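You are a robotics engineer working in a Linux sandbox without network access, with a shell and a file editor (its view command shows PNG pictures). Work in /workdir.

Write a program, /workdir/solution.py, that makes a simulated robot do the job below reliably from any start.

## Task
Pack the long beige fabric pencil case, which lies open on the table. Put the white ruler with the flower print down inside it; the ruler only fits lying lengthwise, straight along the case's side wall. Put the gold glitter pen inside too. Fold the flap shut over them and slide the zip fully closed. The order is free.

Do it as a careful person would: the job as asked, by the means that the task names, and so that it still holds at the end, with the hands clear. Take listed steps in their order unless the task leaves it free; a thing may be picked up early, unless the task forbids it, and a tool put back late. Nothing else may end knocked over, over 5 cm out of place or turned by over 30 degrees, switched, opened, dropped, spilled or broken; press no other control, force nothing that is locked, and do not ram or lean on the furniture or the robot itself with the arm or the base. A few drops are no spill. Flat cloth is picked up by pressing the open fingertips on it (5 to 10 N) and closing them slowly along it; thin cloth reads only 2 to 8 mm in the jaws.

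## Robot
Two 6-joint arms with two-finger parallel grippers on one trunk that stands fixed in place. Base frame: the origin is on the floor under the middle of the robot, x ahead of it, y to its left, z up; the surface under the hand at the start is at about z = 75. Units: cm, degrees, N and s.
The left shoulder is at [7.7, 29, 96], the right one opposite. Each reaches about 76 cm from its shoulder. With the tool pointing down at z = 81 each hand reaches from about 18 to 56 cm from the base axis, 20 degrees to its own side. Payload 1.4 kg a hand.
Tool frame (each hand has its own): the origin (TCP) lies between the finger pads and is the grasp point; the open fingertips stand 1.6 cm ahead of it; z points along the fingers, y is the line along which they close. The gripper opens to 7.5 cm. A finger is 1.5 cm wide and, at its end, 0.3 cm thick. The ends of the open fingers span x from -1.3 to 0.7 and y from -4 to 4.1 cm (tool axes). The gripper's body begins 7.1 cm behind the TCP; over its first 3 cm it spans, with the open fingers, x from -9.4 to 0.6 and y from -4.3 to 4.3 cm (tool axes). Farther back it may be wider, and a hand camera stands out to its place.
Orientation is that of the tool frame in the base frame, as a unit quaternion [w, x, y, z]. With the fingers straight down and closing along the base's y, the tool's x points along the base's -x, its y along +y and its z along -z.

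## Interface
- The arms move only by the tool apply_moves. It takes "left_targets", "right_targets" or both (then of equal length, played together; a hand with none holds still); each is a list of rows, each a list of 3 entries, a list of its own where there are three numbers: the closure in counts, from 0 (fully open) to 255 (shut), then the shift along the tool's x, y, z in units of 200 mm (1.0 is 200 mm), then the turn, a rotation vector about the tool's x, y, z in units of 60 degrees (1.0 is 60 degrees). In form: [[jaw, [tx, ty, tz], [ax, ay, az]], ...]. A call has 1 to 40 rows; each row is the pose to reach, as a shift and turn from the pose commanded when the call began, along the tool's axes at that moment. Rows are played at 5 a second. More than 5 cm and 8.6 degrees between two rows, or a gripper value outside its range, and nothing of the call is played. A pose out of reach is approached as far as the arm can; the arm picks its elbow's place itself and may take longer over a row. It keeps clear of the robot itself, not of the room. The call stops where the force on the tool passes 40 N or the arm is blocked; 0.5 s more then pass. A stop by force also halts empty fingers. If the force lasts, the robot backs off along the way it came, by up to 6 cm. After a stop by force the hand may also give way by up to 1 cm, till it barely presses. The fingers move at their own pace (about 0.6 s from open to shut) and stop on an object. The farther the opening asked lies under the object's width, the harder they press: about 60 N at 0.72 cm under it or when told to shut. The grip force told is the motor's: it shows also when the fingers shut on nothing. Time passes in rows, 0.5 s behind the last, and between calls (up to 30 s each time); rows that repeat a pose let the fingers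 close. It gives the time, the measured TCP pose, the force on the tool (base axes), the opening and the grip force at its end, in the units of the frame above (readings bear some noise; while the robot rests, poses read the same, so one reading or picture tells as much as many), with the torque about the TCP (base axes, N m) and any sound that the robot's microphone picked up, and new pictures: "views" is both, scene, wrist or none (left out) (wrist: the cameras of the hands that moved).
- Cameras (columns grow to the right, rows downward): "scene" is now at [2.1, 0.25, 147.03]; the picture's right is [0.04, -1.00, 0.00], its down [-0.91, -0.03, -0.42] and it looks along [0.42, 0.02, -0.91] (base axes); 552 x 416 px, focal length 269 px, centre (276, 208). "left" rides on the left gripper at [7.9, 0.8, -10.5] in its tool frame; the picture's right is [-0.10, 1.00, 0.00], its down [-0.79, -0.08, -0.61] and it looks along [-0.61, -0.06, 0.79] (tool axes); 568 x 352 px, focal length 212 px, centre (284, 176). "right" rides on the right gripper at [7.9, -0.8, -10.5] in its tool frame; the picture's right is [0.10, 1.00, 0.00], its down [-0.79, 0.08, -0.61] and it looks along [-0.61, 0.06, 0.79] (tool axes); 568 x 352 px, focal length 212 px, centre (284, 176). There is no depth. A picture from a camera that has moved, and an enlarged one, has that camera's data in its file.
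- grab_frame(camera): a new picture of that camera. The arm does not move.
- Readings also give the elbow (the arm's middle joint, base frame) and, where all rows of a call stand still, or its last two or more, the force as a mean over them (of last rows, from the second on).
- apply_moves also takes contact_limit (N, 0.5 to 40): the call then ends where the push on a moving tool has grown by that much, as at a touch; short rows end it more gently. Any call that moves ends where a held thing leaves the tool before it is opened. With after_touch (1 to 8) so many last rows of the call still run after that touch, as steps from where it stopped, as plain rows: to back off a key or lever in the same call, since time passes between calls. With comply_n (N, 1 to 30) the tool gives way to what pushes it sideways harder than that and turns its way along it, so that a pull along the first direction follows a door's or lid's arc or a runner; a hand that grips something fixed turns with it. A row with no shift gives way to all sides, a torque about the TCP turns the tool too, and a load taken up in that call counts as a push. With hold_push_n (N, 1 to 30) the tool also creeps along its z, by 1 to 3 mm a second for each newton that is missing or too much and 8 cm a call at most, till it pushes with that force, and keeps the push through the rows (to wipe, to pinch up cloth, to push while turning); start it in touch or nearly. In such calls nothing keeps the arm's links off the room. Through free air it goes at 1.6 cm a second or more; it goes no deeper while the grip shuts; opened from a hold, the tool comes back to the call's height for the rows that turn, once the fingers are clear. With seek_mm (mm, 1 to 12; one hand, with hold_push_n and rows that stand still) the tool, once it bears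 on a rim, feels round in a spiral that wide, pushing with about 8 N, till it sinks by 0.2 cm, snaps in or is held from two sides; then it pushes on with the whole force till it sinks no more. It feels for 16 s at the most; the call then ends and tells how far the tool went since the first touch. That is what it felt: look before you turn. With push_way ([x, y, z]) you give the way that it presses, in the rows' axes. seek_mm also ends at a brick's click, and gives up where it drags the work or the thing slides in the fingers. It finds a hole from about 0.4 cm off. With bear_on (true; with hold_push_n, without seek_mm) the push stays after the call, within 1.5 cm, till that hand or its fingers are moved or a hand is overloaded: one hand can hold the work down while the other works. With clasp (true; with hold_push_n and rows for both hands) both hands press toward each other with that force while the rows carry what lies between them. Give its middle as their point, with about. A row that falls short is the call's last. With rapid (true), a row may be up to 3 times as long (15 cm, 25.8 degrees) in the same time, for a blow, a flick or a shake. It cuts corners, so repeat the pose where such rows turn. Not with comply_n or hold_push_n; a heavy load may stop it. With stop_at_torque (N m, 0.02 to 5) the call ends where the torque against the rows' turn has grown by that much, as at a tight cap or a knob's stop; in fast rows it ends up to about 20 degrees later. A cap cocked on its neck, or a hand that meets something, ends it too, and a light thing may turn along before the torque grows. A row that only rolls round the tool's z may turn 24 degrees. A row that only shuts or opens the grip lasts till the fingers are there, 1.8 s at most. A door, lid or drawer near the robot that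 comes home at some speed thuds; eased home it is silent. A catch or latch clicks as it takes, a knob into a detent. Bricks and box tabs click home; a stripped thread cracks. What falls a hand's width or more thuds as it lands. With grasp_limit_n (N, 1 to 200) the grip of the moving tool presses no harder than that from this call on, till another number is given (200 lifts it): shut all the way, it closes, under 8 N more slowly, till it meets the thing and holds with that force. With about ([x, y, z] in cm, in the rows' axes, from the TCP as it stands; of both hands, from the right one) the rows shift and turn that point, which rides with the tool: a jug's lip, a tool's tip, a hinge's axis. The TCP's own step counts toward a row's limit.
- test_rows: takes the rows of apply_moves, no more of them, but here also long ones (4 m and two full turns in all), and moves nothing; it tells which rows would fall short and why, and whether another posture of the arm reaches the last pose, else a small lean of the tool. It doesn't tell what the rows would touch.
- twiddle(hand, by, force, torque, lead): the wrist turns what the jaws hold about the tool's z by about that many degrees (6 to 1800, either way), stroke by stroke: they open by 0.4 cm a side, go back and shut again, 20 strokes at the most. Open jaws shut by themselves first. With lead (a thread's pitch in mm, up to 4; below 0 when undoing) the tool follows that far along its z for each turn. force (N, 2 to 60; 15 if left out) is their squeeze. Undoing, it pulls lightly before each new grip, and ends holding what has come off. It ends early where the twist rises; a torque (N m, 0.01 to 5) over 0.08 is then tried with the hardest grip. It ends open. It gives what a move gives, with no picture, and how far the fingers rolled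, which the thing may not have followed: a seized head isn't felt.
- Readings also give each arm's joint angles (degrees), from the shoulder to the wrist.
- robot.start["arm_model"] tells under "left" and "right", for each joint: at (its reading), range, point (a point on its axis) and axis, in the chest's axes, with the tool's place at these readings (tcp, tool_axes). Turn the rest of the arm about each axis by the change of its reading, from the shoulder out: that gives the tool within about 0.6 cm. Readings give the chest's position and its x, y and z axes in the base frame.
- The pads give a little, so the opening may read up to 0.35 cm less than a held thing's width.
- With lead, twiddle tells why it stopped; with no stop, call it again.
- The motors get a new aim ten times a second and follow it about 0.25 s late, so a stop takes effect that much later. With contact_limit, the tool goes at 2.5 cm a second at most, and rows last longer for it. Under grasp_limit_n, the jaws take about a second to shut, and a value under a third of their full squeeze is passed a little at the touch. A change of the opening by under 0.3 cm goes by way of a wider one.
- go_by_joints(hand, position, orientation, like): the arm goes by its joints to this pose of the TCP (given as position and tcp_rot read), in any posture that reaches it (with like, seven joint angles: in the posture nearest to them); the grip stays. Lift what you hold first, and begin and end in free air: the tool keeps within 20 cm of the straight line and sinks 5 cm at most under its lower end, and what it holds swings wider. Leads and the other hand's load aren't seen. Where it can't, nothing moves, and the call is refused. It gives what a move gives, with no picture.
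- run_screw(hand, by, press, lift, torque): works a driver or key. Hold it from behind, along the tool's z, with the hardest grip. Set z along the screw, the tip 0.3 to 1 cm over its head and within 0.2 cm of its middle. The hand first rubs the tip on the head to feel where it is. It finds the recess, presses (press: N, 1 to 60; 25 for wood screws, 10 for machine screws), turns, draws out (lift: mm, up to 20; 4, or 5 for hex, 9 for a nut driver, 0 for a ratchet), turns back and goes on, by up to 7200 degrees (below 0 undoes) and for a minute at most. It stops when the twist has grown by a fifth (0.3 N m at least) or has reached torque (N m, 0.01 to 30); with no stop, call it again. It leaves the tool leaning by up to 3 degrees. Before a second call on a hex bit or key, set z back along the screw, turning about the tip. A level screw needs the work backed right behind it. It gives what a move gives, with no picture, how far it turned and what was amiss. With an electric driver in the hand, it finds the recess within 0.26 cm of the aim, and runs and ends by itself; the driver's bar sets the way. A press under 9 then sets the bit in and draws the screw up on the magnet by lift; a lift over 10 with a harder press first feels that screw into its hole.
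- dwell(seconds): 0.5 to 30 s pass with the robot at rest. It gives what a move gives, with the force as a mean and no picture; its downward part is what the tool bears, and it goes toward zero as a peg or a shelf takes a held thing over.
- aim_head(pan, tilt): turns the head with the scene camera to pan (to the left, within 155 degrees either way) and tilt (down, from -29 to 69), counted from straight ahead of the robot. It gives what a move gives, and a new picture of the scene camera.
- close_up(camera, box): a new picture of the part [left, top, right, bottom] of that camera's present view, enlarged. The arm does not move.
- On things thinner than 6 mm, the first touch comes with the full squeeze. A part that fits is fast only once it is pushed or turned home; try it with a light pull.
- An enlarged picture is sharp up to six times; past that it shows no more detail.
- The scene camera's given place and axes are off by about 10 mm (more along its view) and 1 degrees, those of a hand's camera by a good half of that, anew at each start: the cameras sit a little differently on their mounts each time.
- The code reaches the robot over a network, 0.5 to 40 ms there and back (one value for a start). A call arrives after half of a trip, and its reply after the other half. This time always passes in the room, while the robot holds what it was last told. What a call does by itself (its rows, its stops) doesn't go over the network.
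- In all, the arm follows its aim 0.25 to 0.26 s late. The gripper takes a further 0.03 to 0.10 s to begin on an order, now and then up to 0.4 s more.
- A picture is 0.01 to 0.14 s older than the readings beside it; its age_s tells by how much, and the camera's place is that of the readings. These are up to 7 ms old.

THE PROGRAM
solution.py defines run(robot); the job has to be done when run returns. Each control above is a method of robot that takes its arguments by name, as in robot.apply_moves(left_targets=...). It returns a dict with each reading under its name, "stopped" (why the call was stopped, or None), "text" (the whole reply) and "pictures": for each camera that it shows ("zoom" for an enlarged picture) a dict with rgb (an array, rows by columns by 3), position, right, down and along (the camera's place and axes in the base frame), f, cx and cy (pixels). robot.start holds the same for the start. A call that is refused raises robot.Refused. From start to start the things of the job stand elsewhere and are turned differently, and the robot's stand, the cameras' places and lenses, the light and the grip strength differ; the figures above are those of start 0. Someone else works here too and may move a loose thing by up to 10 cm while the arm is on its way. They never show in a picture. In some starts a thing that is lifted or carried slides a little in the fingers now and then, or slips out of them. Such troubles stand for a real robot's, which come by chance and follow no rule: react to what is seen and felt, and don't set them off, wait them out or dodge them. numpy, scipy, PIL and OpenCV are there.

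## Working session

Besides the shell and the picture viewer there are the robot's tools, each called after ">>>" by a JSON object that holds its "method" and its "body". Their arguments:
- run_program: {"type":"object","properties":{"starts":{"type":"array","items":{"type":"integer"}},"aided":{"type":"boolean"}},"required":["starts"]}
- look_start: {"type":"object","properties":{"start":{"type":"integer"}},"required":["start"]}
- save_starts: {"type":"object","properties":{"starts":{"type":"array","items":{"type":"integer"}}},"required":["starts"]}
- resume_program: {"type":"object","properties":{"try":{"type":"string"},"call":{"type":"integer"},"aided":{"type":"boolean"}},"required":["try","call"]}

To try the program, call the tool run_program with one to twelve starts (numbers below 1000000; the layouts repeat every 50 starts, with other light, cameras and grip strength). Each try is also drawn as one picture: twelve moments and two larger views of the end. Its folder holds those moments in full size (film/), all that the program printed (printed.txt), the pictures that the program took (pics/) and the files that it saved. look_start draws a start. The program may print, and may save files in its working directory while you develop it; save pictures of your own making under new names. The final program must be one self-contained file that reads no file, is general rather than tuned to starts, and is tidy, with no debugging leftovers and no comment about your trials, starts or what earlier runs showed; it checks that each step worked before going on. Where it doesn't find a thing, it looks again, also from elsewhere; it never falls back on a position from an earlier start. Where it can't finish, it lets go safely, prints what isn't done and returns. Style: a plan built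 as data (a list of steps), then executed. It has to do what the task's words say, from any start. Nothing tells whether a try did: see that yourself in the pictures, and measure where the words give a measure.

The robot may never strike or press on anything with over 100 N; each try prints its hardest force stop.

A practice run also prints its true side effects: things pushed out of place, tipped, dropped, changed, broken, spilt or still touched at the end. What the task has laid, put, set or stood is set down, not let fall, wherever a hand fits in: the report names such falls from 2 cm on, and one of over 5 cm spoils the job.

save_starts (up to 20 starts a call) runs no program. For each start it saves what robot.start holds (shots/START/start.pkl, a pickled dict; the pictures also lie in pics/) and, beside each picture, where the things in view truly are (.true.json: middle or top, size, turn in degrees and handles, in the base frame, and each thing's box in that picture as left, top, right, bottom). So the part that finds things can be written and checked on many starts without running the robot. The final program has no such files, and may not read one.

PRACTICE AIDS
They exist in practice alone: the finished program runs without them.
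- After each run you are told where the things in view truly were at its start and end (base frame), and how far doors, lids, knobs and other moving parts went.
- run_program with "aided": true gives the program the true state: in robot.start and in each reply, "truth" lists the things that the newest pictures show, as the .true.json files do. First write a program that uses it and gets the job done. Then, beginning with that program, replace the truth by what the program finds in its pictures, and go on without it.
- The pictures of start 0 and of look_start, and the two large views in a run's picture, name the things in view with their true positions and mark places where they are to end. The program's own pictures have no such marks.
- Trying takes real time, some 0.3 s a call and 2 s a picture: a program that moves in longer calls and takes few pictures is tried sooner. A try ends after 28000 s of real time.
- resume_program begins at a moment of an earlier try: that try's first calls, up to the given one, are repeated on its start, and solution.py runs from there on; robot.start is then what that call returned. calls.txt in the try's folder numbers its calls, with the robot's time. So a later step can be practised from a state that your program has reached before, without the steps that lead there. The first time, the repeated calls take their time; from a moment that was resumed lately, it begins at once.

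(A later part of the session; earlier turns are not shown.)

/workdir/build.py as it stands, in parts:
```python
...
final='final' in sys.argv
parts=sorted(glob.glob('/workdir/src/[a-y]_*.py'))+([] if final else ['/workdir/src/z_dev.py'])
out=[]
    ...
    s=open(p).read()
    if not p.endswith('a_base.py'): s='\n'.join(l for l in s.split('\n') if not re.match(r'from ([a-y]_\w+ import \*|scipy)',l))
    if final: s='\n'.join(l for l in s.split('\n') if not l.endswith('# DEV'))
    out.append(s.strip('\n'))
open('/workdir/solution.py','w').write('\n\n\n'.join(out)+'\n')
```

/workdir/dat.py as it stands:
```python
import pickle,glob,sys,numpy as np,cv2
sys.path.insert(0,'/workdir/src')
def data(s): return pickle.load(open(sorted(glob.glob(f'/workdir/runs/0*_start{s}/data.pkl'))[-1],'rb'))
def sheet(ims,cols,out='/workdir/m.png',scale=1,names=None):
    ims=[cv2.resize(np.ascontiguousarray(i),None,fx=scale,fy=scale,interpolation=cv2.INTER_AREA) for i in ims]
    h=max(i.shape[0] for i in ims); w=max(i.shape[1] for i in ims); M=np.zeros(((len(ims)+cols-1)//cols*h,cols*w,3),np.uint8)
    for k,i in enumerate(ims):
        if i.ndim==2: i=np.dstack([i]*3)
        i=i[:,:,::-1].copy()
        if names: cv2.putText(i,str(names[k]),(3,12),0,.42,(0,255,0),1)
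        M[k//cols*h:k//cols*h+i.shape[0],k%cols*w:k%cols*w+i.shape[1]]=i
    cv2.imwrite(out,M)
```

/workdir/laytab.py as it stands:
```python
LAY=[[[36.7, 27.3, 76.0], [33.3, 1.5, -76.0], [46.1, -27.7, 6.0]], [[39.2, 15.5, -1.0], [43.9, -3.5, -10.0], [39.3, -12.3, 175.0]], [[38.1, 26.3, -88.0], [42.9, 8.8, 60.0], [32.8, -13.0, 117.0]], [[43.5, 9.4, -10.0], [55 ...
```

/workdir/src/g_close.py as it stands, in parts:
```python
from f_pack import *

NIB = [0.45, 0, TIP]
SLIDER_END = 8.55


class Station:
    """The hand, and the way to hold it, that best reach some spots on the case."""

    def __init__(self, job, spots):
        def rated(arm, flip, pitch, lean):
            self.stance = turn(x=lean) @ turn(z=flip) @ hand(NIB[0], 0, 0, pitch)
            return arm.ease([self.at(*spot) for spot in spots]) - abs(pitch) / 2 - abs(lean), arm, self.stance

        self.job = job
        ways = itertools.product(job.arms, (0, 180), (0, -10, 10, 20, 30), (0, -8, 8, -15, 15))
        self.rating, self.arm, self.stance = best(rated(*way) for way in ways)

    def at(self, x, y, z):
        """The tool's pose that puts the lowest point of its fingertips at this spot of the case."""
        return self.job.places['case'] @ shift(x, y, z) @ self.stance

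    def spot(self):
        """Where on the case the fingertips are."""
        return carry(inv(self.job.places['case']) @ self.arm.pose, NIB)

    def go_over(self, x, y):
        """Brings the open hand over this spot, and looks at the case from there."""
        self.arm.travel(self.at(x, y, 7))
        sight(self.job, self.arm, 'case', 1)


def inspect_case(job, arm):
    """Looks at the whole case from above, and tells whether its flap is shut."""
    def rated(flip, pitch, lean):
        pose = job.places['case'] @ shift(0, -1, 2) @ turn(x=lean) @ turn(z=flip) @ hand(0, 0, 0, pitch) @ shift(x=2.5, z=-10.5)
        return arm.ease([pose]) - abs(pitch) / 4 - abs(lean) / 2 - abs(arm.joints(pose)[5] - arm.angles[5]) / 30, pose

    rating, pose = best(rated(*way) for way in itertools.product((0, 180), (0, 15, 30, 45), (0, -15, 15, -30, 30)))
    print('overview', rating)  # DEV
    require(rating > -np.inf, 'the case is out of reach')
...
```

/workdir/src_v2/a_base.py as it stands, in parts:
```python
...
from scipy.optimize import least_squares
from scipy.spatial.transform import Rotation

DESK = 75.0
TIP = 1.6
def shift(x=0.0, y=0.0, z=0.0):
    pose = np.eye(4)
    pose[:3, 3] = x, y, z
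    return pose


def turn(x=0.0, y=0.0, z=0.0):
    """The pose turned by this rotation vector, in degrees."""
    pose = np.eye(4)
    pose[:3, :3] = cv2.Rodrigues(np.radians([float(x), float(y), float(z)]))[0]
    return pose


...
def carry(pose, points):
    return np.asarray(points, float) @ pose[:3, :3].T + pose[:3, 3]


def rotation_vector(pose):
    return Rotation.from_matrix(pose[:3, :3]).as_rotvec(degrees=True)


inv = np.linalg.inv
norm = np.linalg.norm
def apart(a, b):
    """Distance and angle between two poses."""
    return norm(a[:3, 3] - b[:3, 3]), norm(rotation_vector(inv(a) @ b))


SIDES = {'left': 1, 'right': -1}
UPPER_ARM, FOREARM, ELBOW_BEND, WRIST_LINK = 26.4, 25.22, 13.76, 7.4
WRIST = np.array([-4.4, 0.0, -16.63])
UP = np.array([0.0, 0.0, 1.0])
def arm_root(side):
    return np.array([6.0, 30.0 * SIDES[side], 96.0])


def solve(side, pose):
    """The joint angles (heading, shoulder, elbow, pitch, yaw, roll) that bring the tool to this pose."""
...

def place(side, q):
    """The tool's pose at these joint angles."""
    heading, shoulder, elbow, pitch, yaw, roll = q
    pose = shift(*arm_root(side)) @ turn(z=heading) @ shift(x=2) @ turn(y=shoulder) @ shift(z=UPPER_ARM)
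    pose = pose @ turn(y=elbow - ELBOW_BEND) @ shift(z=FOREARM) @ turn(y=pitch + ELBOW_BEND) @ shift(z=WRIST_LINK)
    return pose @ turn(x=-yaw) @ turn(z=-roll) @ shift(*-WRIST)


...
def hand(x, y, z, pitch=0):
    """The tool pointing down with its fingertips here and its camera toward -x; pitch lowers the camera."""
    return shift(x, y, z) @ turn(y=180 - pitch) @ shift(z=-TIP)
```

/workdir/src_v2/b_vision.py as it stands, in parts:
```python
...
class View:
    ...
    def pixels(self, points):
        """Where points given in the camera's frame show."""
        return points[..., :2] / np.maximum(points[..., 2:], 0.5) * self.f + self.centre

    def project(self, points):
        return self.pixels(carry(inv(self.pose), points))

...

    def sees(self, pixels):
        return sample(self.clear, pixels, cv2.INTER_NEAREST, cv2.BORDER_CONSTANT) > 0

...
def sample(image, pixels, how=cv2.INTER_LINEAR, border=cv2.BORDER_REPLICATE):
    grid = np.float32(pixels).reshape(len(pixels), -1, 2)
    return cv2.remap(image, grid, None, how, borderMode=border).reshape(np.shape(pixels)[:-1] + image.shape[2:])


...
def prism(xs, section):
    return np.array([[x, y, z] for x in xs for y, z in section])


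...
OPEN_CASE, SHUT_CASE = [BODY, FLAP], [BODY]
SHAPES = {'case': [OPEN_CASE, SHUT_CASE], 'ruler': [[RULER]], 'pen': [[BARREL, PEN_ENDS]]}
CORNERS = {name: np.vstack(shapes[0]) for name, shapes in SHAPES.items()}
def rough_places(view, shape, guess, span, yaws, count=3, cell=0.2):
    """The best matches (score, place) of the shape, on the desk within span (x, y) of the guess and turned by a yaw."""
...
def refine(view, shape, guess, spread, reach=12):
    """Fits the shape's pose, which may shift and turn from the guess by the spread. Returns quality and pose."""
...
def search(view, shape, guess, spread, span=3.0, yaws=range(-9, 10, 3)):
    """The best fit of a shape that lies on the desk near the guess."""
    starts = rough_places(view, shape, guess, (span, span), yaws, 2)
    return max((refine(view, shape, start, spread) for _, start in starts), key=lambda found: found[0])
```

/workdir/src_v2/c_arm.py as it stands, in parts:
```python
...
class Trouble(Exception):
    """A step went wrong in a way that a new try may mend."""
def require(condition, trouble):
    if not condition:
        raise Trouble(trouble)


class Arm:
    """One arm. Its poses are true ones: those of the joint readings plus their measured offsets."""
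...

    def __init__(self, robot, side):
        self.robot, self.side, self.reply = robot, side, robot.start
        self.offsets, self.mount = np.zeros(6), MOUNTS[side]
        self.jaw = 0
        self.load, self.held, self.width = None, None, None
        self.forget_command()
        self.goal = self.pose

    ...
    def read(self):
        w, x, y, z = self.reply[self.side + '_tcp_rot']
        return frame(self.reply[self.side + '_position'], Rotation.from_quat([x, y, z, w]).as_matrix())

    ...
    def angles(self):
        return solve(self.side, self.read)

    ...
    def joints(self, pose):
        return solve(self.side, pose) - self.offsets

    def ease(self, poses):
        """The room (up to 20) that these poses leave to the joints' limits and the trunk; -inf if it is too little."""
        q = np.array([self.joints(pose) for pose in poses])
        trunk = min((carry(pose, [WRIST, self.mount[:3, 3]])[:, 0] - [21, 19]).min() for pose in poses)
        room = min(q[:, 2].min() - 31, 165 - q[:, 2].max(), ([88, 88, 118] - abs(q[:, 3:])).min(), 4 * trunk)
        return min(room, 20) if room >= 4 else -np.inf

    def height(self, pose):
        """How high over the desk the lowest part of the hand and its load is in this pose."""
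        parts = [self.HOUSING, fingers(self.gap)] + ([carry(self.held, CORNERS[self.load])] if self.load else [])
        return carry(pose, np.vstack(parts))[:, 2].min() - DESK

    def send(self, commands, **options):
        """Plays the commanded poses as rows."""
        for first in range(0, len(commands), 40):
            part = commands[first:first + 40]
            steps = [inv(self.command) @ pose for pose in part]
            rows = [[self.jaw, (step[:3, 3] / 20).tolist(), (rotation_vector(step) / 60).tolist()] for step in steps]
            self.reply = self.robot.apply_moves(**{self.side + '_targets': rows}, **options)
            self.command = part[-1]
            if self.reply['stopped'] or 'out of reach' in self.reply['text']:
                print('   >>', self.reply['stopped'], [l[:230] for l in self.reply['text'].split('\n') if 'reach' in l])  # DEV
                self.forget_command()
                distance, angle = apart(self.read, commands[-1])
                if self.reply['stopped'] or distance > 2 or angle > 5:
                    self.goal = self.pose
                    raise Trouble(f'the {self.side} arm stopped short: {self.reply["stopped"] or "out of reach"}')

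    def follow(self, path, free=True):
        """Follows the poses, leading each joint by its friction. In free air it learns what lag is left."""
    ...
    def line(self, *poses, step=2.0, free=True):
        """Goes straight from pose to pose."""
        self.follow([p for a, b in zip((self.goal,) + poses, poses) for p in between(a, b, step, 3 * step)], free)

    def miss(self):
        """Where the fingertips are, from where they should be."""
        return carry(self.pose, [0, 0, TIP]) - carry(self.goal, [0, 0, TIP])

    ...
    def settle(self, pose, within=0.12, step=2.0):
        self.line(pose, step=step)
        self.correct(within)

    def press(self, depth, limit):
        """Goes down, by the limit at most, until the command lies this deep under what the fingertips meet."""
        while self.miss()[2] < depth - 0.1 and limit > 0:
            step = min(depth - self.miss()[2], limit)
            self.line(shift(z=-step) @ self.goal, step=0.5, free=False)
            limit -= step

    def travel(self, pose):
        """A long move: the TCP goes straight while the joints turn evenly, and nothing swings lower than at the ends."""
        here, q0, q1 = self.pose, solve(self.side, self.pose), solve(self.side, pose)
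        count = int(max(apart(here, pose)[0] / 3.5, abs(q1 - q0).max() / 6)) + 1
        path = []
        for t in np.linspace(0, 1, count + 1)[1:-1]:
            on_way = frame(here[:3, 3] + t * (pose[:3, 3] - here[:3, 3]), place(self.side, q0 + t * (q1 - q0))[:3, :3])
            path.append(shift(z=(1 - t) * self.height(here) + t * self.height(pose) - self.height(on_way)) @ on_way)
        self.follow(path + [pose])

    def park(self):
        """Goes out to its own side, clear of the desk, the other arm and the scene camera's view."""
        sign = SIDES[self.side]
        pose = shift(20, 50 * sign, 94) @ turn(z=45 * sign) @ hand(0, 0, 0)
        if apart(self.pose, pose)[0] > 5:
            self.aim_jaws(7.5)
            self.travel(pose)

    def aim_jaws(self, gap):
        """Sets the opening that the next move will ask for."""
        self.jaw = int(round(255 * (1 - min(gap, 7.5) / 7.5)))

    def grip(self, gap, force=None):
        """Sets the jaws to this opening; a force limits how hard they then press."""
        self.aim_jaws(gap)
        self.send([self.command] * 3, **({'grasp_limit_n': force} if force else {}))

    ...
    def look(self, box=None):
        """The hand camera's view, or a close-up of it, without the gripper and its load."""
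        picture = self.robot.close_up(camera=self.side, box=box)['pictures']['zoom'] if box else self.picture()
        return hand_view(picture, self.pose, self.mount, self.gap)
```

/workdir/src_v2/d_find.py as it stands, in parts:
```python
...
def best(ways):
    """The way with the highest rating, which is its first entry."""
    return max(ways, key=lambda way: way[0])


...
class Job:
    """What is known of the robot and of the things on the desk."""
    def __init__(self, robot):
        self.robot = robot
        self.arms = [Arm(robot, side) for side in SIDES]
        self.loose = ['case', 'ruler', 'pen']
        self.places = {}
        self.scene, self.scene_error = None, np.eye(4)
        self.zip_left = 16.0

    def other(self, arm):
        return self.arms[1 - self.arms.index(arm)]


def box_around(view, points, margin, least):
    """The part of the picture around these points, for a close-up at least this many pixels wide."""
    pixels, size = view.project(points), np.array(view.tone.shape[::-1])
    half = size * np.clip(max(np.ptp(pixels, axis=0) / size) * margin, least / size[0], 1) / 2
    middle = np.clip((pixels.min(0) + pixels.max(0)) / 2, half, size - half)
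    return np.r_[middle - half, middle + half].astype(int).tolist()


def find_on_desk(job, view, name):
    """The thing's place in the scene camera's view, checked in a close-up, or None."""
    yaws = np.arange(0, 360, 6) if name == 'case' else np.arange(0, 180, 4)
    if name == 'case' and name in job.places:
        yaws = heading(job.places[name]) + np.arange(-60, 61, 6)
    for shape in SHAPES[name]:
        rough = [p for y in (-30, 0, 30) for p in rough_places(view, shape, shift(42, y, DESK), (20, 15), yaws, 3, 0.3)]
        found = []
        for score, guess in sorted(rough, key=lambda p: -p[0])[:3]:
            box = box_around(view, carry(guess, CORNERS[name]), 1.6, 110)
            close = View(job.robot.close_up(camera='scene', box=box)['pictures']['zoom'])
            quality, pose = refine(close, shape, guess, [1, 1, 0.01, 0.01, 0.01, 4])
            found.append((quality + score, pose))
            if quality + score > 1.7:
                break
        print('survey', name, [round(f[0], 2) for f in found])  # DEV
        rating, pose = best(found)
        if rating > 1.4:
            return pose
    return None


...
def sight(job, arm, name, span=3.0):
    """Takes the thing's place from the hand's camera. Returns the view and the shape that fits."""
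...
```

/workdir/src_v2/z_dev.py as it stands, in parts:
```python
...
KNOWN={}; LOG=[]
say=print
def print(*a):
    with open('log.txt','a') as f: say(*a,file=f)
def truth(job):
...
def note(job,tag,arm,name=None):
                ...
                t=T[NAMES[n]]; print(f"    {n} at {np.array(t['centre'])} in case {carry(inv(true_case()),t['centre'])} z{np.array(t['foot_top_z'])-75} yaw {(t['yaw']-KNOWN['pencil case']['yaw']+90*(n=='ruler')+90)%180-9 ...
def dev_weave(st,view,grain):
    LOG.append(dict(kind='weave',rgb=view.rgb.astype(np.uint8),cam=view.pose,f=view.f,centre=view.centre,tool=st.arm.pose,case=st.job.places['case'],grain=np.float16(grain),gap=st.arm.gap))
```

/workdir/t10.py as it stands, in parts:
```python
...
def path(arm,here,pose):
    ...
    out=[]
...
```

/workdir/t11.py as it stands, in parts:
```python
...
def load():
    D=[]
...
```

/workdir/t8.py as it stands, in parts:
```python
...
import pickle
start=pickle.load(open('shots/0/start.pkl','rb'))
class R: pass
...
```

View /workdir/m.png

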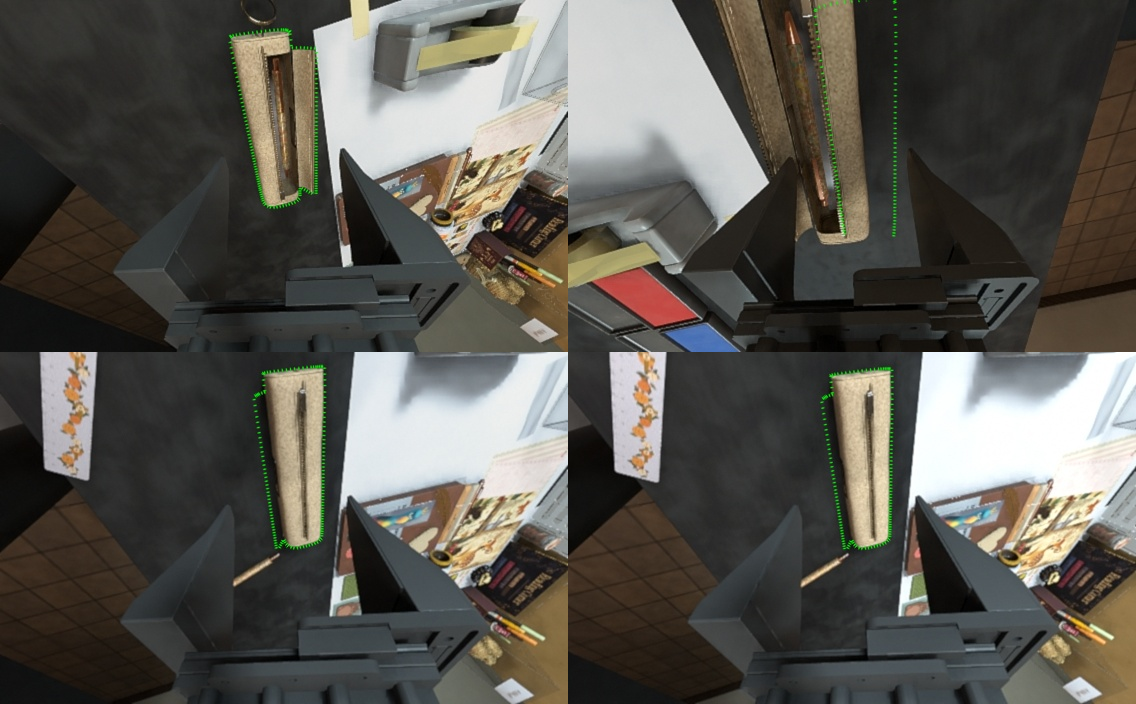

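```bash
cd /workdir && python - <<'EOF'
import sys; sys.path.insert(0,'/workdir')
from dat import *
from b_vision import *
import json
np.set_printoptions(precision=2,suppress=True,linewidth=170)
L=pickle.load(open('runs/024_start109/log.pkl','rb'))
J=[(f,json.load(open(f))) for f in sorted(glob.glob('runs/024_start109/pics/*_left.json'))]
for k in (10,11,12,13):
    e=L[k]; f,j=min(J,key=lambda j:norm(np.array(j[1]['position'])-e['cam'][:3,3]))
    print(k,e['side'],f[-14:],np.array(j['position'])-e['cam'][:3,3],np.array(j['along'])-e['cam'][:3,2],j.get('age_s'),solve('left',e['tool']))
    print('   ',e['truth'].get('pencil case',{}).get('centre'),e['guess'][:3,3],e['pose'][:3,3])
print(j.keys())
EOF
sed -n 100,135p runs/024_start109/calls.txt | tr '\n' ';'
```

```text
10 left /158_left.json [-0.44 -0.21  0.25] [-0.03  0.02 -0.01] 0.03 [-34.73  44.68  66.25  55.36   6.28 -65.61]
    [49.9, 3.1, 77.0] [51.37  3.81 74.82] [50.89  3.61 75.1 ]
11 left /162_left.json [-0.69 -0.55  0.07] [-0.01  0.01  0.  ] 0.019 [-21.57  62.51  46.75  69.74  -9.5  101.83]
    [49.9, 3.1, 77.0] [50.89  3.61 75.1 ] [50.66  4.98 75.15]
12 left /177_left.json [-0.4  -0.17  0.25] [-0.03  0.02 -0.01] 0.024 [-35.6   43.08  67.66  55.39   6.84 -63.85]
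    [49.9, 3.1, 77.0] [50.81  3.57 75.  ] [50.84  3.58 75.19]
13 left /162_left.json [-0.65 -0.43 -0.28] [-0.01  0.01  0.  ] 0.019 [-21.7   62.22  46.62  69.84  -9.65 101.91]
    [49.9, 3.1, 77.0] [50.84  3.58 75.19] [51.62  3.13 75.66]
dict_keys(['position', 'right', 'down', 'along', 'f', 'cx', 'cy', 'age_s'])
100 170.2 s apply_moves;101 170.2 s grab_frame;102 170.4 s test_rows;103 171.8 s apply_moves;104 172.5 s apply_moves;105 172.5 s grab_frame;106 172.8 s test_rows;107 173.7 s apply_moves;108 174.8 s apply_moves;109 175.6 s apply_moves;110 176.3 s apply_moves;111 177.6 s apply_moves;112 178.3 s apply_moves;113 180.9 s apply_moves;114 180.9 s test_rows;115 182.6 s apply_moves;116 182.6 s test_rows;117 188.0 s apply_moves;118 188.0 s grab_frame;119 188.3 s test_rows;120 189.2 s apply_moves;121 190.0 s apply_moves;122 190.8 s apply_moves;123 191.5 s apply_moves;124 191.5 s test_rows;125 192.6 s apply_moves;126 192.7 s test_rows;127 193.8 s apply_moves;128 193.8 s test_rows;129 195.1 s apply_moves;130 196.9 s apply_moves;131 198.3 s apply_moves;132 198.3 s test_rows;133 202.2 s apply_moves;134 209.3 s apply_moves;135 209.3 s grab_frame;
```

```bash
cd /workdir && python - <<'EOF'
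def sub(f,a,b):
    s=open(f).read(); assert a in s,(f,a); open(f,'w').write(s.replace(a,b))
sub('src/a_base.py','''def place(side, q):
    """The tool's pose at these joint angles."""
    heading, shoulder, elbow, pitch, yaw, roll = q
    pose = shift(*arm_root(side)) @ turn(z=heading) @ shift(x=2) @ turn(y=shoulder) @ shift(z=UPPER_ARM)
    pose = pose @ turn(y=elbow - ELBOW_BEND) @ shift(z=FOREARM) @ turn(y=pitch + ELBOW_BEND) @ shift(z=WRIST_LINK)
    return pose @ turn(x=-yaw) @ turn(z=-roll) @ shift(*-WRIST)
''','''def forearm(side, q):
    """The pose of the forearm's far end at these joint angles."""
    heading, shoulder, elbow = q[:3]
    pose = shift(*arm_root(side)) @ turn(z=heading) @ shift(x=2) @ turn(y=shoulder) @ shift(z=UPPER_ARM)
    return pose @ turn(y=elbow - ELBOW_BEND) @ shift(z=FOREARM)


def place(side, q):
    """The tool's pose at these joint angles."""
    pitch, yaw, roll = q[3:]
    return forearm(side, q) @ turn(y=pitch + ELBOW_BEND) @ shift(z=WRIST_LINK) @ turn(x=-yaw) @ turn(z=-roll) @ shift(*-WRIST)
''')
sub('src/b_vision.py','''    starts = rough_places(view, shape, guess, (span, span), yaws, 2)
    return max((refine(view, shape, start, spread) for _, start in starts), key=lambda found: found[0])''','''    starts = [start for _, start in rough_places(view, shape, guess, (span, span), yaws, 2)] + [guess]
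    return max((refine(view, shape, start, spread) for start in starts), key=lambda found: found[0])''')
sub('src/b_vision.py','''    def sees(self, pixels):''','''    def hide_balls(self, balls):
        for middle, radius in zip(carry(inv(self.pose), balls[:, :3]), balls[:, 3]):
            if middle[2] > radius:
                cv2.circle(self.clear, self.pixels(middle).astype(int).tolist(), int(self.f * radius / middle[2]), 0, -1)

    def sees(self, pixels):''')
sub('src/c_arm.py','''    def __init__(self, robot, side):''','''    BALLS = np.array([[0, 0, 0.6, 1.0], [-1.2, 0, -2, 2.0], [-2, 0, -4.5, 3.0], [-4.4, 0, -13, 4.0], [-4.4, 0, -18, 5.0],
                      [3, 0, -12, 2.5], [8.5, 0, -10.5, 3.0]] + [[x, y, -8.6, 2.8] for x in (-7, -2) for y in (-2, 2)])

    def __init__(self, robot, side):''')
sub('src/c_arm.py','''    def send(self, commands, **options):''','''    def balls(self, pose):
        """Balls (x, y, z, radius) that enclose the hand and the forearm in this pose."""
        lower = carry(forearm(self.side, self.joints(pose)), np.outer([0, -6, -12, -18], UP))
        return np.r_[np.c_[carry(pose, self.BALLS[:, :3]), self.BALLS[:, 3]], np.c_[lower, np.full(4, 4.5)]]

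    def send(self, commands, **options):''')
s=open('src/c_arm.py').read(); i=s.index('    def travel'); j=s.index('    def park')
s=s[:i]+'''    def travel(self, pose):
        """A long move: the joints turn evenly, the TCP keeps as straight as the reach allows, and nothing swings low."""
        here, q0, q1 = self.pose, solve(self.side, self.pose), solve(self.side, pose)
        count = int(max(apart(here, pose)[0] / 3.5, abs(q1 - q0).max() / 6)) + 1

        def on_way(t, straightness):
            swung = place(self.side, q0 + t * (q1 - q0))
            bent = shift(*straightness * ((1 - t) * here + t * pose - swung)[:3, 3]) @ swung
            return shift(z=max((1 - t) * self.height(here) + t * self.height(pose) - self.height(bent), 0)) @ bent

        paths = [[on_way(t, straightness) for t in np.arange(1, count + 1) / count] for straightness in (1, 0.5, 0)]
        self.follow(max(paths, key=lambda path: min(40, *(solve(self.side, pose)[2] for pose in path))))

'''+s[j:]
open('src/c_arm.py','w').write(s)
sub('src/d_find.py','''    found = []
    for shape in SHAPES[name]:
        found.append((*search(view, shape, job.places[name], [1, 1, 0.25, 0.7, 0.7, 3], span), shape))
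        if found[-1][0] > 0.85:
            break
    quality, pose, shape = best(found)
''','''    view.hide_balls(job.other(arm).balls(job.other(arm).pose))
    quality, pose, shape = best((*search(view, shape, job.places[name], [1, 1, 0.25, 0.7, 0.7, 3], span), shape)
                                for shape in SHAPES[name])
''')
sub('src/b_vision.py',"'case': [OPEN_CASE, SHUT_CASE]","'case': [OPEN_CASE, SHUT_CASE]")
open('src/g_close.py','w').write('''from f_pack import *

NIB = [0.45, 0, TIP]
SLIDER_END = 8.55
UPRIGHT = [(abs(pitch) / 2 + abs(lean), turn(x=lean) @ turn(z=flip) @ hand(NIB[0], 0, 0, pitch))
           for flip in (0, 180) for pitch in range(-30, 31, 10) for lean in (0, -8, 8, -15, 15)]
LEANING = [(np.hypot(x, y) / 6, turn(x, y) @ turn(z=z) @ hand(0, 0, 0))
           for x in range(-45, 46, 15) for y in range(-45, 46, 15) for z in range(0, 360, 30) if np.hypot(x, y) < 50]


class Station:
    """A hand, and a way to hold it, for work at some spots on the case."""

    def __init__(self, job, arm, cost, stance, spots):
        self.job, self.arm, self.stance = job, arm, stance
        self.poses = [self.at(*spot) for spot in spots]
        self.rating = arm.ease(self.poses) - cost

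    def at(self, x, y, z):
        """The tool's pose that puts the lowest point of its fingertips at this spot of the case."""
        return self.job.places['case'] @ shift(x, y, z) @ self.stance

    def spot(self):
        """Where on the case the fingertips are."""
        return carry(inv(self.job.places['case']) @ self.arm.pose, NIB)

    def go_over(self, x, y):
        """Brings the open hand over this spot, and looks at the case from there."""
        self.arm.aim_jaws(7.5)
        self.arm.travel(self.at(x, y, 8.5))
        sight(self.job, self.arm, 'case', 2)

    def touch(self, x, gap, depth):
        """Sets the fingertips on the case's ridge, and presses this deep."""
        self.arm.aim_jaws(gap)
        self.arm.settle(self.at(x, 0, 5.3))
        self.arm.line(self.at(x, 0, 3.7), step=0.5, free=False)
        self.arm.press(depth, depth + 0.7)

    def leave(self):
        self.arm.line(shift(z=DESK + 9 - self.arm.goal[2, 3]) @ self.arm.goal, step=1.0, free=False)
        self.arm.park()

    def swept(self):
        """Balls that enclose the arm at its spots, and on its way in from its own side."""
        coming = [shift(-3, 9 * SIDES[self.arm.side], 4) @ pose for pose in self.poses[::2]]
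        return np.vstack([self.arm.balls(pose) for pose in self.poses + coming])


def stations(job, arms, stances, spots):
    """The stations that reach all these spots."""
    every = (Station(job, arm, cost, stance, spots) for arm in arms for cost, stance in stances)
    return [station for station in every
            if station.rating > -np.inf and carry(station.poses[0], Arm.HOUSING)[:, 2].min() > DESK + 6]


def side_views(job):
    """Hands, with poses in which their cameras show the whole zip aslant from its side; the best come first."""
    case, views = job.places['case'], {}
    for arm, (cost, stance) in itertools.product(job.arms, LEANING):
        pose = case @ shift(z=4) @ stance @ shift(x=-1.5, z=-7.5)
        eye = (inv(case) @ pose @ arm.mount)[:3, 3] - [0, 0, 4]
        ends = carry(inv(pose @ arm.mount) @ case, [(-9.5, 0, 4.5), (9.5, 0, 4.5)])
        slant = np.degrees(np.arctan2(eye[1], eye[2]))
        if abs(abs(slant) - 43) < 10 and (abs(ends[:, :2] / ends[:, 2:] + [0, 0.45]) < [1.15, 0.27]).all() and arm.height(pose) > 7.5:
            rating = arm.ease([pose]) - abs(abs(slant) - 43) - abs(eye[0] - 2) - apart(arm.pose, pose)[0] / 8
            views.setdefault((arm, slant > 0), []).append((rating, arm, pose))
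    ranked = sorted(map(best, views.values()), key=lambda view: -view[0])
    return [(arm, pose) for rating, arm, pose in ranked if rating > -np.inf]


def slider_signs(view, case, xs):
    """How clearly the two ends of the slider's tab stand out against the fabric behind, if its middle is at these xs."""
    eye = carry(inv(case), view.pose[:3, 3]) - [0, 0, 4]

    def rise(xs):
        points = prism(xs, [(-eye[1] / eye[2] * up, 4.65) for up in np.arange(-0.3, 0.35, 0.1)]).reshape(len(xs), -1, 3)
        colours = np.log(sample(view.soft, view.project(carry(case, points))) + 12)
        return gaussian_filter(colours, (2.8, 0, 0), order=(1, 0, 0)).reshape(len(xs), -1)

    rear, front = rise(xs - 0.72), rise(xs + 0.72)
    overhangs = xs + 0.72 + (xs - eye[0]) * 0.65 / eye[2] > 8.8
    return np.sqrt(np.maximum(np.where(overhangs, 0.4 * (rear * rear).mean(1), -(rear * front).mean(1)), 0))


def inspect_case(job):
    """Looks at the case from its side. Returns where along it the slider is, or None while the flap is open."""
    xs, signs = np.arange(-7.8, 8.8, 0.05), 0
    for arm, pose in side_views(job):
        job.other(arm).park()
        arm.aim_jaws(7.5)
        arm.travel(pose)
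        view, shape = sight(job, arm, 'case', 5)
        case = job.places['case']
        flap, cover = (np.median(sample(view.tone, view.project(carry(case, prism(range(-6, 7), [(y, 4)])))))
                       for y in (-1.0, 1.0))
        print('flap', shape is SHUT_CASE, round(flap / cover, 2), 'eye', carry(inv(case), view.pose[:3, 3]))  # DEV
        if shape is OPEN_CASE or flap < 0.7 * cover:
            return None
        view = arm.look(box_around(view, carry(case, prism((-9.5, 9.5), [(0, 4), (0, 5)])), 1.05, 95))
        signs = signs + slider_signs(view, case, xs)
        x = xs[signs.argmax()]
        dev_slider(job, view, x, signs.max(), signs[abs(xs - x) > 1.8].max())  # DEV
        if signs.max() > 1.5 * signs[abs(xs - x) > 1.8].max():
            return x
    raise Trouble('the slider is not seen')


def fold_flap(job):
    """Sweeps the flap up by closing the fingers round the case, then presses it down."""
    if inspect_case(job) is not None:
        return
    found = stations(job, job.arms, UPRIGHT, [(0, -1, 1.2), (0, -1, 8.5)])
    require(found, 'the case is out of reach')
    station = max(found, key=lambda station: station.rating)
    arm, at = station.arm, station.at
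    print('station', station.rating, arm.side, rotation_vector(station.stance).round())  # DEV
    job.other(arm).park()
    station.go_over(0, -0.9)
    arm.settle(at(0, -0.9, 5.5))
    arm.line(at(0, -0.9, 1.5), step=1.0)
    for gap, y in ((6.8, -0.7), (6.1, -0.45), (5.4, -0.2), (5.4, 0)):
        arm.aim_jaws(gap)
        arm.line(at(0, y, 1.5), free=False)
    arm.grip(0, 10)
    note(job, 'squeezed', arm)  # DEV
    arm.grip(6.5)
    arm.line(at(0, 0, 6), step=1.0)
    arm.grip(0)
    arm.settle(at(0, -1.7, 6))
    arm.line(at(0, -1.5, 4.6), at(0, -1.1, 3.4), step=0.5, free=False)
    note(job, 'pressed', arm)  # DEV
    arm.line(at(0, -1.1, 9), step=1.0, free=False)
    require(inspect_case(job) is not None, 'the flap is not shut')


def zip_stations(job, start, end, hold):
    """Stations for a hand that draws the slider from start to end, and for the other, which holds the case down."""
    def gap(a, b):
        return (cdist(a[:, :3], b[:, :3]) - a[:, 3:] - b[:, 3]).min()

    pairs = []
    for arm in job.arms:
        drawers = stations(job, [arm], UPRIGHT, [(start, 0, 3.5), (start, 0, 8.5), (end + 1, 0, 3.5), (end, 0, 8.5)])
        holders = stations(job, [job.other(arm)], LEANING, [(hold, 0, 2.5), (hold, 0, 8.5)])
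        for (drawer, a), (holder, b) in itertools.product(*([(s, s.swept()) for s in found] for found in (drawers, holders))):
            if gap(a, b) > 0.5:
                pairs.append((drawer.rating + holder.rating / 2 + 6 * min(gap(a, b), 3.5), drawer, holder, gap(a, b)))
    require(pairs, 'the zip is out of reach')
    _, drawer, holder, g = best(pairs)
    print('zip stations', start, end, f'gap {g:.1f}', drawer.arm.side, round(drawer.rating), dev_stance(drawer), 'holder', round(holder.rating), dev_stance(holder))  # DEV
    return drawer, holder


def draw_slider(job, start, end, hold):
    """Holds the case down at one end with one hand, and with the other pinches the slider and draws it along."""
    drawer, holder = zip_stations(job, start, end, hold)
    arm = drawer.arm
    arm.park()
    holder.go_over(hold, 0)
    holder.touch(hold, 0, 1.8)
    note(job, f'held {holder.spot()}', holder.arm)  # DEV
    drawer.go_over(start, 0)
    drawer.touch(start, 2.2, 0.45)
    with contextlib.suppress(Trouble):
        arm.grip(0, 30)
    note(job, f'pinched {drawer.spot()}', arm); dev_holder(holder, arm)  # DEV
    require(0.2 < arm.gap < 0.8, 'the fingers missed the slider')
    along = job.places['case'][:3, 0]
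    end += drawer.spot()[0] - start
    arm.line(shift(*(end - drawer.spot()[0]) * along) @ arm.goal, step=0.5, free=False)
    note(job, f'drawn {drawer.spot()}', arm); dev_holder(holder, arm)  # DEV
    arm.line(shift(*np.clip(end - drawer.spot()[0], 0, 1.5) * along) @ arm.goal, step=0.5, free=False)
    note(job, f'tugged {drawer.spot()}', arm); dev_holder(holder, arm)  # DEV
    require(arm.gap > 0.2, 'the slider slipped out')
    arm.line(shift(*0.7 * (arm.miss() @ along) * along) @ arm.goal, step=0.5, free=False)
    arm.grip(2.2)
    drawer.leave()
    holder.leave()
    note(job, 'zipped', arm)  # DEV


def close_zip(job):
    """Closes the zip in two stretches, with the case held ahead of the slider and then behind it."""
    tugged = False
    for _ in range(5):
        x = inspect_case(job)
        if x is None:
            fold_flap(job)
        elif tugged and x > SLIDER_END - 0.45:
            return
        elif x < -0.5:
            draw_slider(job, x, 1.0, 7.7)
        else:
            draw_slider(job, x, SLIDER_END + 0.8, -7.7)
            tugged = True
    raise Trouble('the slider does not go all the way')
''')
sub('src/a_base.py','from scipy.spatial.transform','from scipy.spatial.distance import cdist\nfrom scipy.spatial.transform')
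sub('src/d_find.py',"        self.zip_left = 16.0\n","")
s=open('src/z_dev.py').read(); i=s.index('def dev_weave')
s=s[:i]+'''def dev_slider(job,view,x,a,b):
    truth(job); z=KNOWN.get('pencil case zip',{}).get('now',np.nan)
    print(f'  slider {x:.2f} true {8.55-z:.2f} sign {a:.3f} {b:.3f}')
    LOG.append(dict(kind='slider',rgb=view.rgb.astype(np.uint8),cam=view.pose,f=view.f,centre=view.centre,pose=job.places['case'],zip=z,x=x))
def dev_stance(s):
    z=-s.stance[:3,2]; return f"[lean {np.degrees(np.arctan2(z[0],z[2])):.0f} {np.degrees(np.arctan2(z[1],z[2])):.0f} cam {np.degrees(np.arctan2(s.stance[1,0],s.stance[0,0])):.0f}]"
def dev_holder(holder,arm):
    old=holder.arm.reply; holder.arm.reply=arm.reply
    print(f"      holder {holder.spot()} F {np.array(arm.reply[holder.arm.side+'_ft_force'])} drawer F {np.array(arm.reply[arm.side+'_ft_force'])}"); holder.arm.reply=old
'''
open('src/z_dev.py','w').write(s)
EOF
sed -i "s/from (\[a-y\]_/from ([a-y]_/" build.py; python build.py; cat > t13.py <<'EOF'
import sys; sys.path.insert(0,'/workdir'); import numpy as np, time
exec(open('/workdir/solution.py').read())
from laytab import LAY
start=pickle.load(open('shots/0/start.pkl','rb'))
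class R: pass
r=R(); r.start=start
out=[]
def print(*a): out.append(' '.join(str(x) for x in a))
for k,L in enumerate(LAY):
    job=Job(r); job.places={n:shift(x,y,75)@turn(z=w) for n,(x,y,w) in zip(('ruler','case','pen'),L)}; out.clear(); t=time.time()
    for a in ((-7.45,1.0,7.7),(0.5,9.35,-7.7)):
        try: zip_stations(job,*a)
        except Trouble: out.append('!!')
    s=' | '.join(o.split('gap')[-1] for o in out).replace('left','L').replace('right','R').replace('lean ','').replace('holder','H').replace(' cam','').replace('-0 ','0 ')
    say(k,L[1],f'{time.time()-t:.0f}s',s,'views',len(side_views(job)),len(stations(job, job.arms, UPRIGHT, [(0, -1, 1.2), (0, -1, 8.5)])))
EOF
python t13.py
```

```text
0 [33.3, 1.5, -76.0] 2s  3.0 L 5 [-30 0 180] H 14 [31 -17 -119] |  3.4 R 5 [30 0 -0] H 14 [-31 17 -119] views 4 40
1 [43.9, -3.5, -10.0] 1s  0.6 L -3 [-30 8 -175] H 15 [0 -30 -153] |  0.8 R -3 [-10 -15 177] H 14 [-17 31 -151] views 4 21
2 [42.9, 8.8, 60.0] 2s  3.0 R 5 [-30 0 180] H 14 [31 17 119] |  3.6 L 4 [20 0 180] H 13 [-31 17 61] views 3 38
3 [55.0, -5.0, -90.0] 1s  2.5 L -17 [-31 -15 172] H 14 [31 -17 -119] |  3.6 R 1 [20 0 180] H 14 [-31 -17 -61] views 2 9
4 [41.5, -11.4, 45.0] 1s  2.0 R 5 [-30 0 180] H 14 [17 31 151] |  1.3 L 5 [0 15 -180] H 14 [-17 -31 151] views 3 26
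5 [46.3, -1.4, 157.0] 1s  1.6 R 0 [10 15 -3] H 14 [17 -31 29] |  2.0 L 5 [30 0 -0] H 15 [0 30 27] views 4 20
6 [38.9, -4.9, -94.0] 2s  3.0 L 5 [-30 0 180] H 14 [31 -17 -119] |  3.3 R 10 [20 0 -0] H 14 [-31 -17 -61] views 4 31
7 [38.5, -12.4, -150.0] 1s  1.8 L -1 [0 -15 -0] H 14 [17 31 -29] |  2.3 R -5 [20 0 -0] H 14 [-17 -31 -29] views 3 36
8 [33.4, -10.2, -98.0] 2s  3.0 L 5 [-30 0 180] H 6 [31 -17 -119] |  3.3 R 10 [20 0 -0] H 14 [-31 -17 -61] views 4 32
9 [50.1, 3.3, 83.0] 1s  3.0 R 0 [-30 0 180] H 14 [31 17 119] |  3.6 L 5 [30 0 -0] H 16 [-15 15 59] views 3 16
10 [39.4, -9.3, -148.0] 1s  1.8 L 5 [0 -15 -0] H 14 [17 31 -29] |  2.3 R 0 [20 0 -0] H 14 [-17 -31 -29] views 3 42
11 [50.7, -12.4, 174.0] 1s !! |  0.6 L -17 [31 -15 8] H 14 [17 31 -4] views 4 10
12 [39.6, 2.6, -122.0] 2s  3.6 L 3 [-30 0 -0] H 14 [31 -17 -119] |  3.3 R 10 [20 0 -0] H 14 [-31 -17 -61] views 3 48
13 [38.6, -5.4, -23.0] 1s  2.0 L -9 [-30 0 180] H 14 [17 -31 -151] |  2.3 R 0 [10 -15 -177] H 11 [-17 31 -151] views 3 38
14 [46.5, 8.3, -120.0] 1s  2.9 L -5 [-21 -15 -5] H 14 [31 17 -61] |  3.6 R 5 [30 0 -0] H 16 [-15 -15 -59] views 3 36
15 [45.7, 3.6, 91.0] 1s  3.0 R 5 [-30 0 180] H 14 [31 17 119] |  3.3 L 10 [20 0 -0] H 14 [-31 17 61] views 4 18
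16 [36.2, 6.5, -32.0] 2s  0.7 R -1 [10 -15 3] H 14 [-17 31 -176] |  3.7 R -7 [21 -15 -175] H 8 [-17 31 -151] views 3 50
17 [48.3, -9.2, 109.0] 1s  3.0 R 0 [-30 0 180] H 14 [31 17 119] |  3.6 L 3 [30 0 -0] H 16 [-15 15 59] views 3 26
18 [51.9, -10.2, -86.0] 1s  2.5 L -22 [-31 -15 172] H 14 [31 -17 -119] |  3.6 R 10 [20 0 180] H 14 [-31 -17 -61] views 3 22
19 [40.1, 5.1, 3.0] 1s  0.6 R -18 [-30 -8 175] H 15 [0 30 153] |  0.8 L 0 [-10 15 -177] H 8 [-17 -31 151] views 4 27
20 [47.6, 15.6, 125.0] 1s !! |  2.3 L 10 [20 0 -0] H 14 [-17 31 29] views 3 16
21 [44.0, 5.8, -52.0] 1s  2.0 L 5 [-30 0 180] H 14 [17 -31 -151] |  3.1 R 1 [20 -8 3] H 14 [-31 -17 -61] views 3 32
22 [40.5, -1.8, 33.0] 2s  2.0 R 5 [-30 0 180] H 14 [17 31 151] |  2.5 L 0 [10 15 177] H 12 [-31 -17 119] views 3 42
23 [46.5, 2.5, -166.0] 1s  1.6 L -7 [10 -15 3] H 14 [17 31 -29] |  2.0 R 5 [30 0 -0] H 6 [0 -30 -27] views 4 16
24 [48.0, -5.2, -159.0] 1s !! |  0.8 R -5 [21 15 -5] H 14 [17 -31 4] views 3 18
25 [37.6, 3.3, -25.0] 1s  0.7 R -3 [0 -15 -0] H 14 [-17 31 -176] |  1.3 R 5 [0 -15 180] H 8 [-17 31 -151] views 3 48
26 [51.8, 12.0, -99.0] 1s  3.6 L 0 [-30 0 -0] H 14 [31 -17 -119] |  4.4 R -22 [31 -15 8] H 14 [-31 -17 -86] views 3 26
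27 [52.5, -5.5, 89.0] 1s  3.0 R 5 [-30 0 180] H 14 [31 17 119] |  4.3 L -10 [31 15 -8] H 14 [-31 17 61] views 2 9
28 [38.1, 3.2, 172.0] 1s  0.9 R 7 [10 8 -1] H 1 [17 -31 29] | !! views 4 32
29 [41.9, 11.4, 85.0] 1s  3.0 R 5 [-30 0 180] H 14 [31 17 119] |  3.6 L 10 [20 0 180] H 14 [-31 17 61] views 3 37
30 [54.4, 12.3, -147.0] 1s !! | !! views 4 6
31 [48.1, 1.1, -13.0] 1s  0.8 L -10 [-31 15 -172] H 14 [-17 -31 176] |  0.8 R -10 [-31 -15 172] H 14 [-17 31 -151] views 4 13
32 [51.3, 2.4, 81.0] 1s  3.0 R -3 [-30 0 180] H 14 [31 17 119] |  3.6 L 7 [20 0 180] H 14 [-31 17 61] views 3 15
33 [48.1, -5.5, 161.0] 1s  1.6 R -4 [10 15 -3] H 14 [17 -31 29] |  2.0 L 5 [30 0 -0] H 10 [0 30 27] views 4 12
34 [34.4, 4.5, -151.0] 1s  1.8 L 5 [0 -15 -0] H -1 [17 31 -29] | !! views 3 54
35 [42.0, -7.0, -160.0] 1s  1.6 R -2 [10 15 -3] H 13 [17 -31 29] |  2.0 R -8 [30 0 -0] H 15 [0 -30 -27] views 3 33
36 [51.7, 3.9, 177.0] 1s !! | !! views 4 6
37 [40.5, 0.5, -142.0] 1s  1.8 L 5 [0 -15 -0] H 14 [17 31 -29] |  2.3 R 10 [20 0 -0] H 14 [-17 -31 -29] views 3 45
38 [47.0, 11.9, 89.0] 1s  2.5 R -10 [-31 15 -172] H 15 [30 0 90] |  3.6 L 9 [20 0 180] H 14 [-31 17 61] views 3 28
39 [43.0, -0.6, 169.0] 1s  1.6 R 0 [10 15 -3] H 14 [17 -31 29] |  2.0 L -8 [30 0 -0] H 15 [0 30 27] views 4 22
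40 [45.0, -9.4, 127.0] 1s  1.8 R 5 [0 15 -0] H 14 [17 -31 29] |  3.6 L 5 [30 0 -0] H 16 [-15 15 59] views 3 34
41 [55.0, 5.0, -90.0] 1s  3.6 L -5 [-30 0 -0] H 14 [31 -17 -119] |  4.4 R -11 [31 -15 8] H 14 [-31 -17 -86] views 2 9
42 [34.8, -6.0, 161.0] 1s  1.7 R -9 [-21 15 5] H 2 [17 -31 -125] | !! views 2 43
43 [46.7, 6.3, -81.0] 1s  3.0 L 5 [-30 0 180] H 14 [31 -17 -119] |  3.6 R 0 [30 0 -0] H 16 [-15 -15 -59] views 3 19
44 [46.1, 8.4, -139.0] 1s  1.8 L 5 [0 -15 -0] H 14 [17 31 -29] |  3.5 R 5 [30 0 -0] H 14 [-17 -31 -55] views 3 30
45 [39.1, -11.9, 115.0] 2s  3.6 R 5 [-30 0 -0] H 13 [31 17 119] |  3.3 L 10 [20 0 -0] H 14 [-31 17 61] views 3 46
46 [43.7, 7.4, -175.0] 1s  0.9 L 7 [10 -8 1] H 14 [17 31 -29] |  2.0 R -7 [30 0 -0] H 15 [0 -30 -27] views 4 20
47 [43.7, -3.1, 47.0] 1s  2.0 R 5 [-30 0 180] H 14 [17 31 151] |  2.5 L 0 [10 15 177] H 14 [-31 -17 119] views 3 28
48 [39.5, 4.4, -86.0] 1s  3.0 L 5 [-30 0 180] H 14 [31 -17 -119] |  3.3 R 10 [20 0 -0] H 14 [-31 -17 -61] views 4 31
49 [35.7, 2.3, -91.0] 2s  3.0 L 5 [-30 0 180] H 14 [31 -17 -119] |  3.3 R 10 [20 0 -0] H 14 [-31 -17 -61] views 4 36
```

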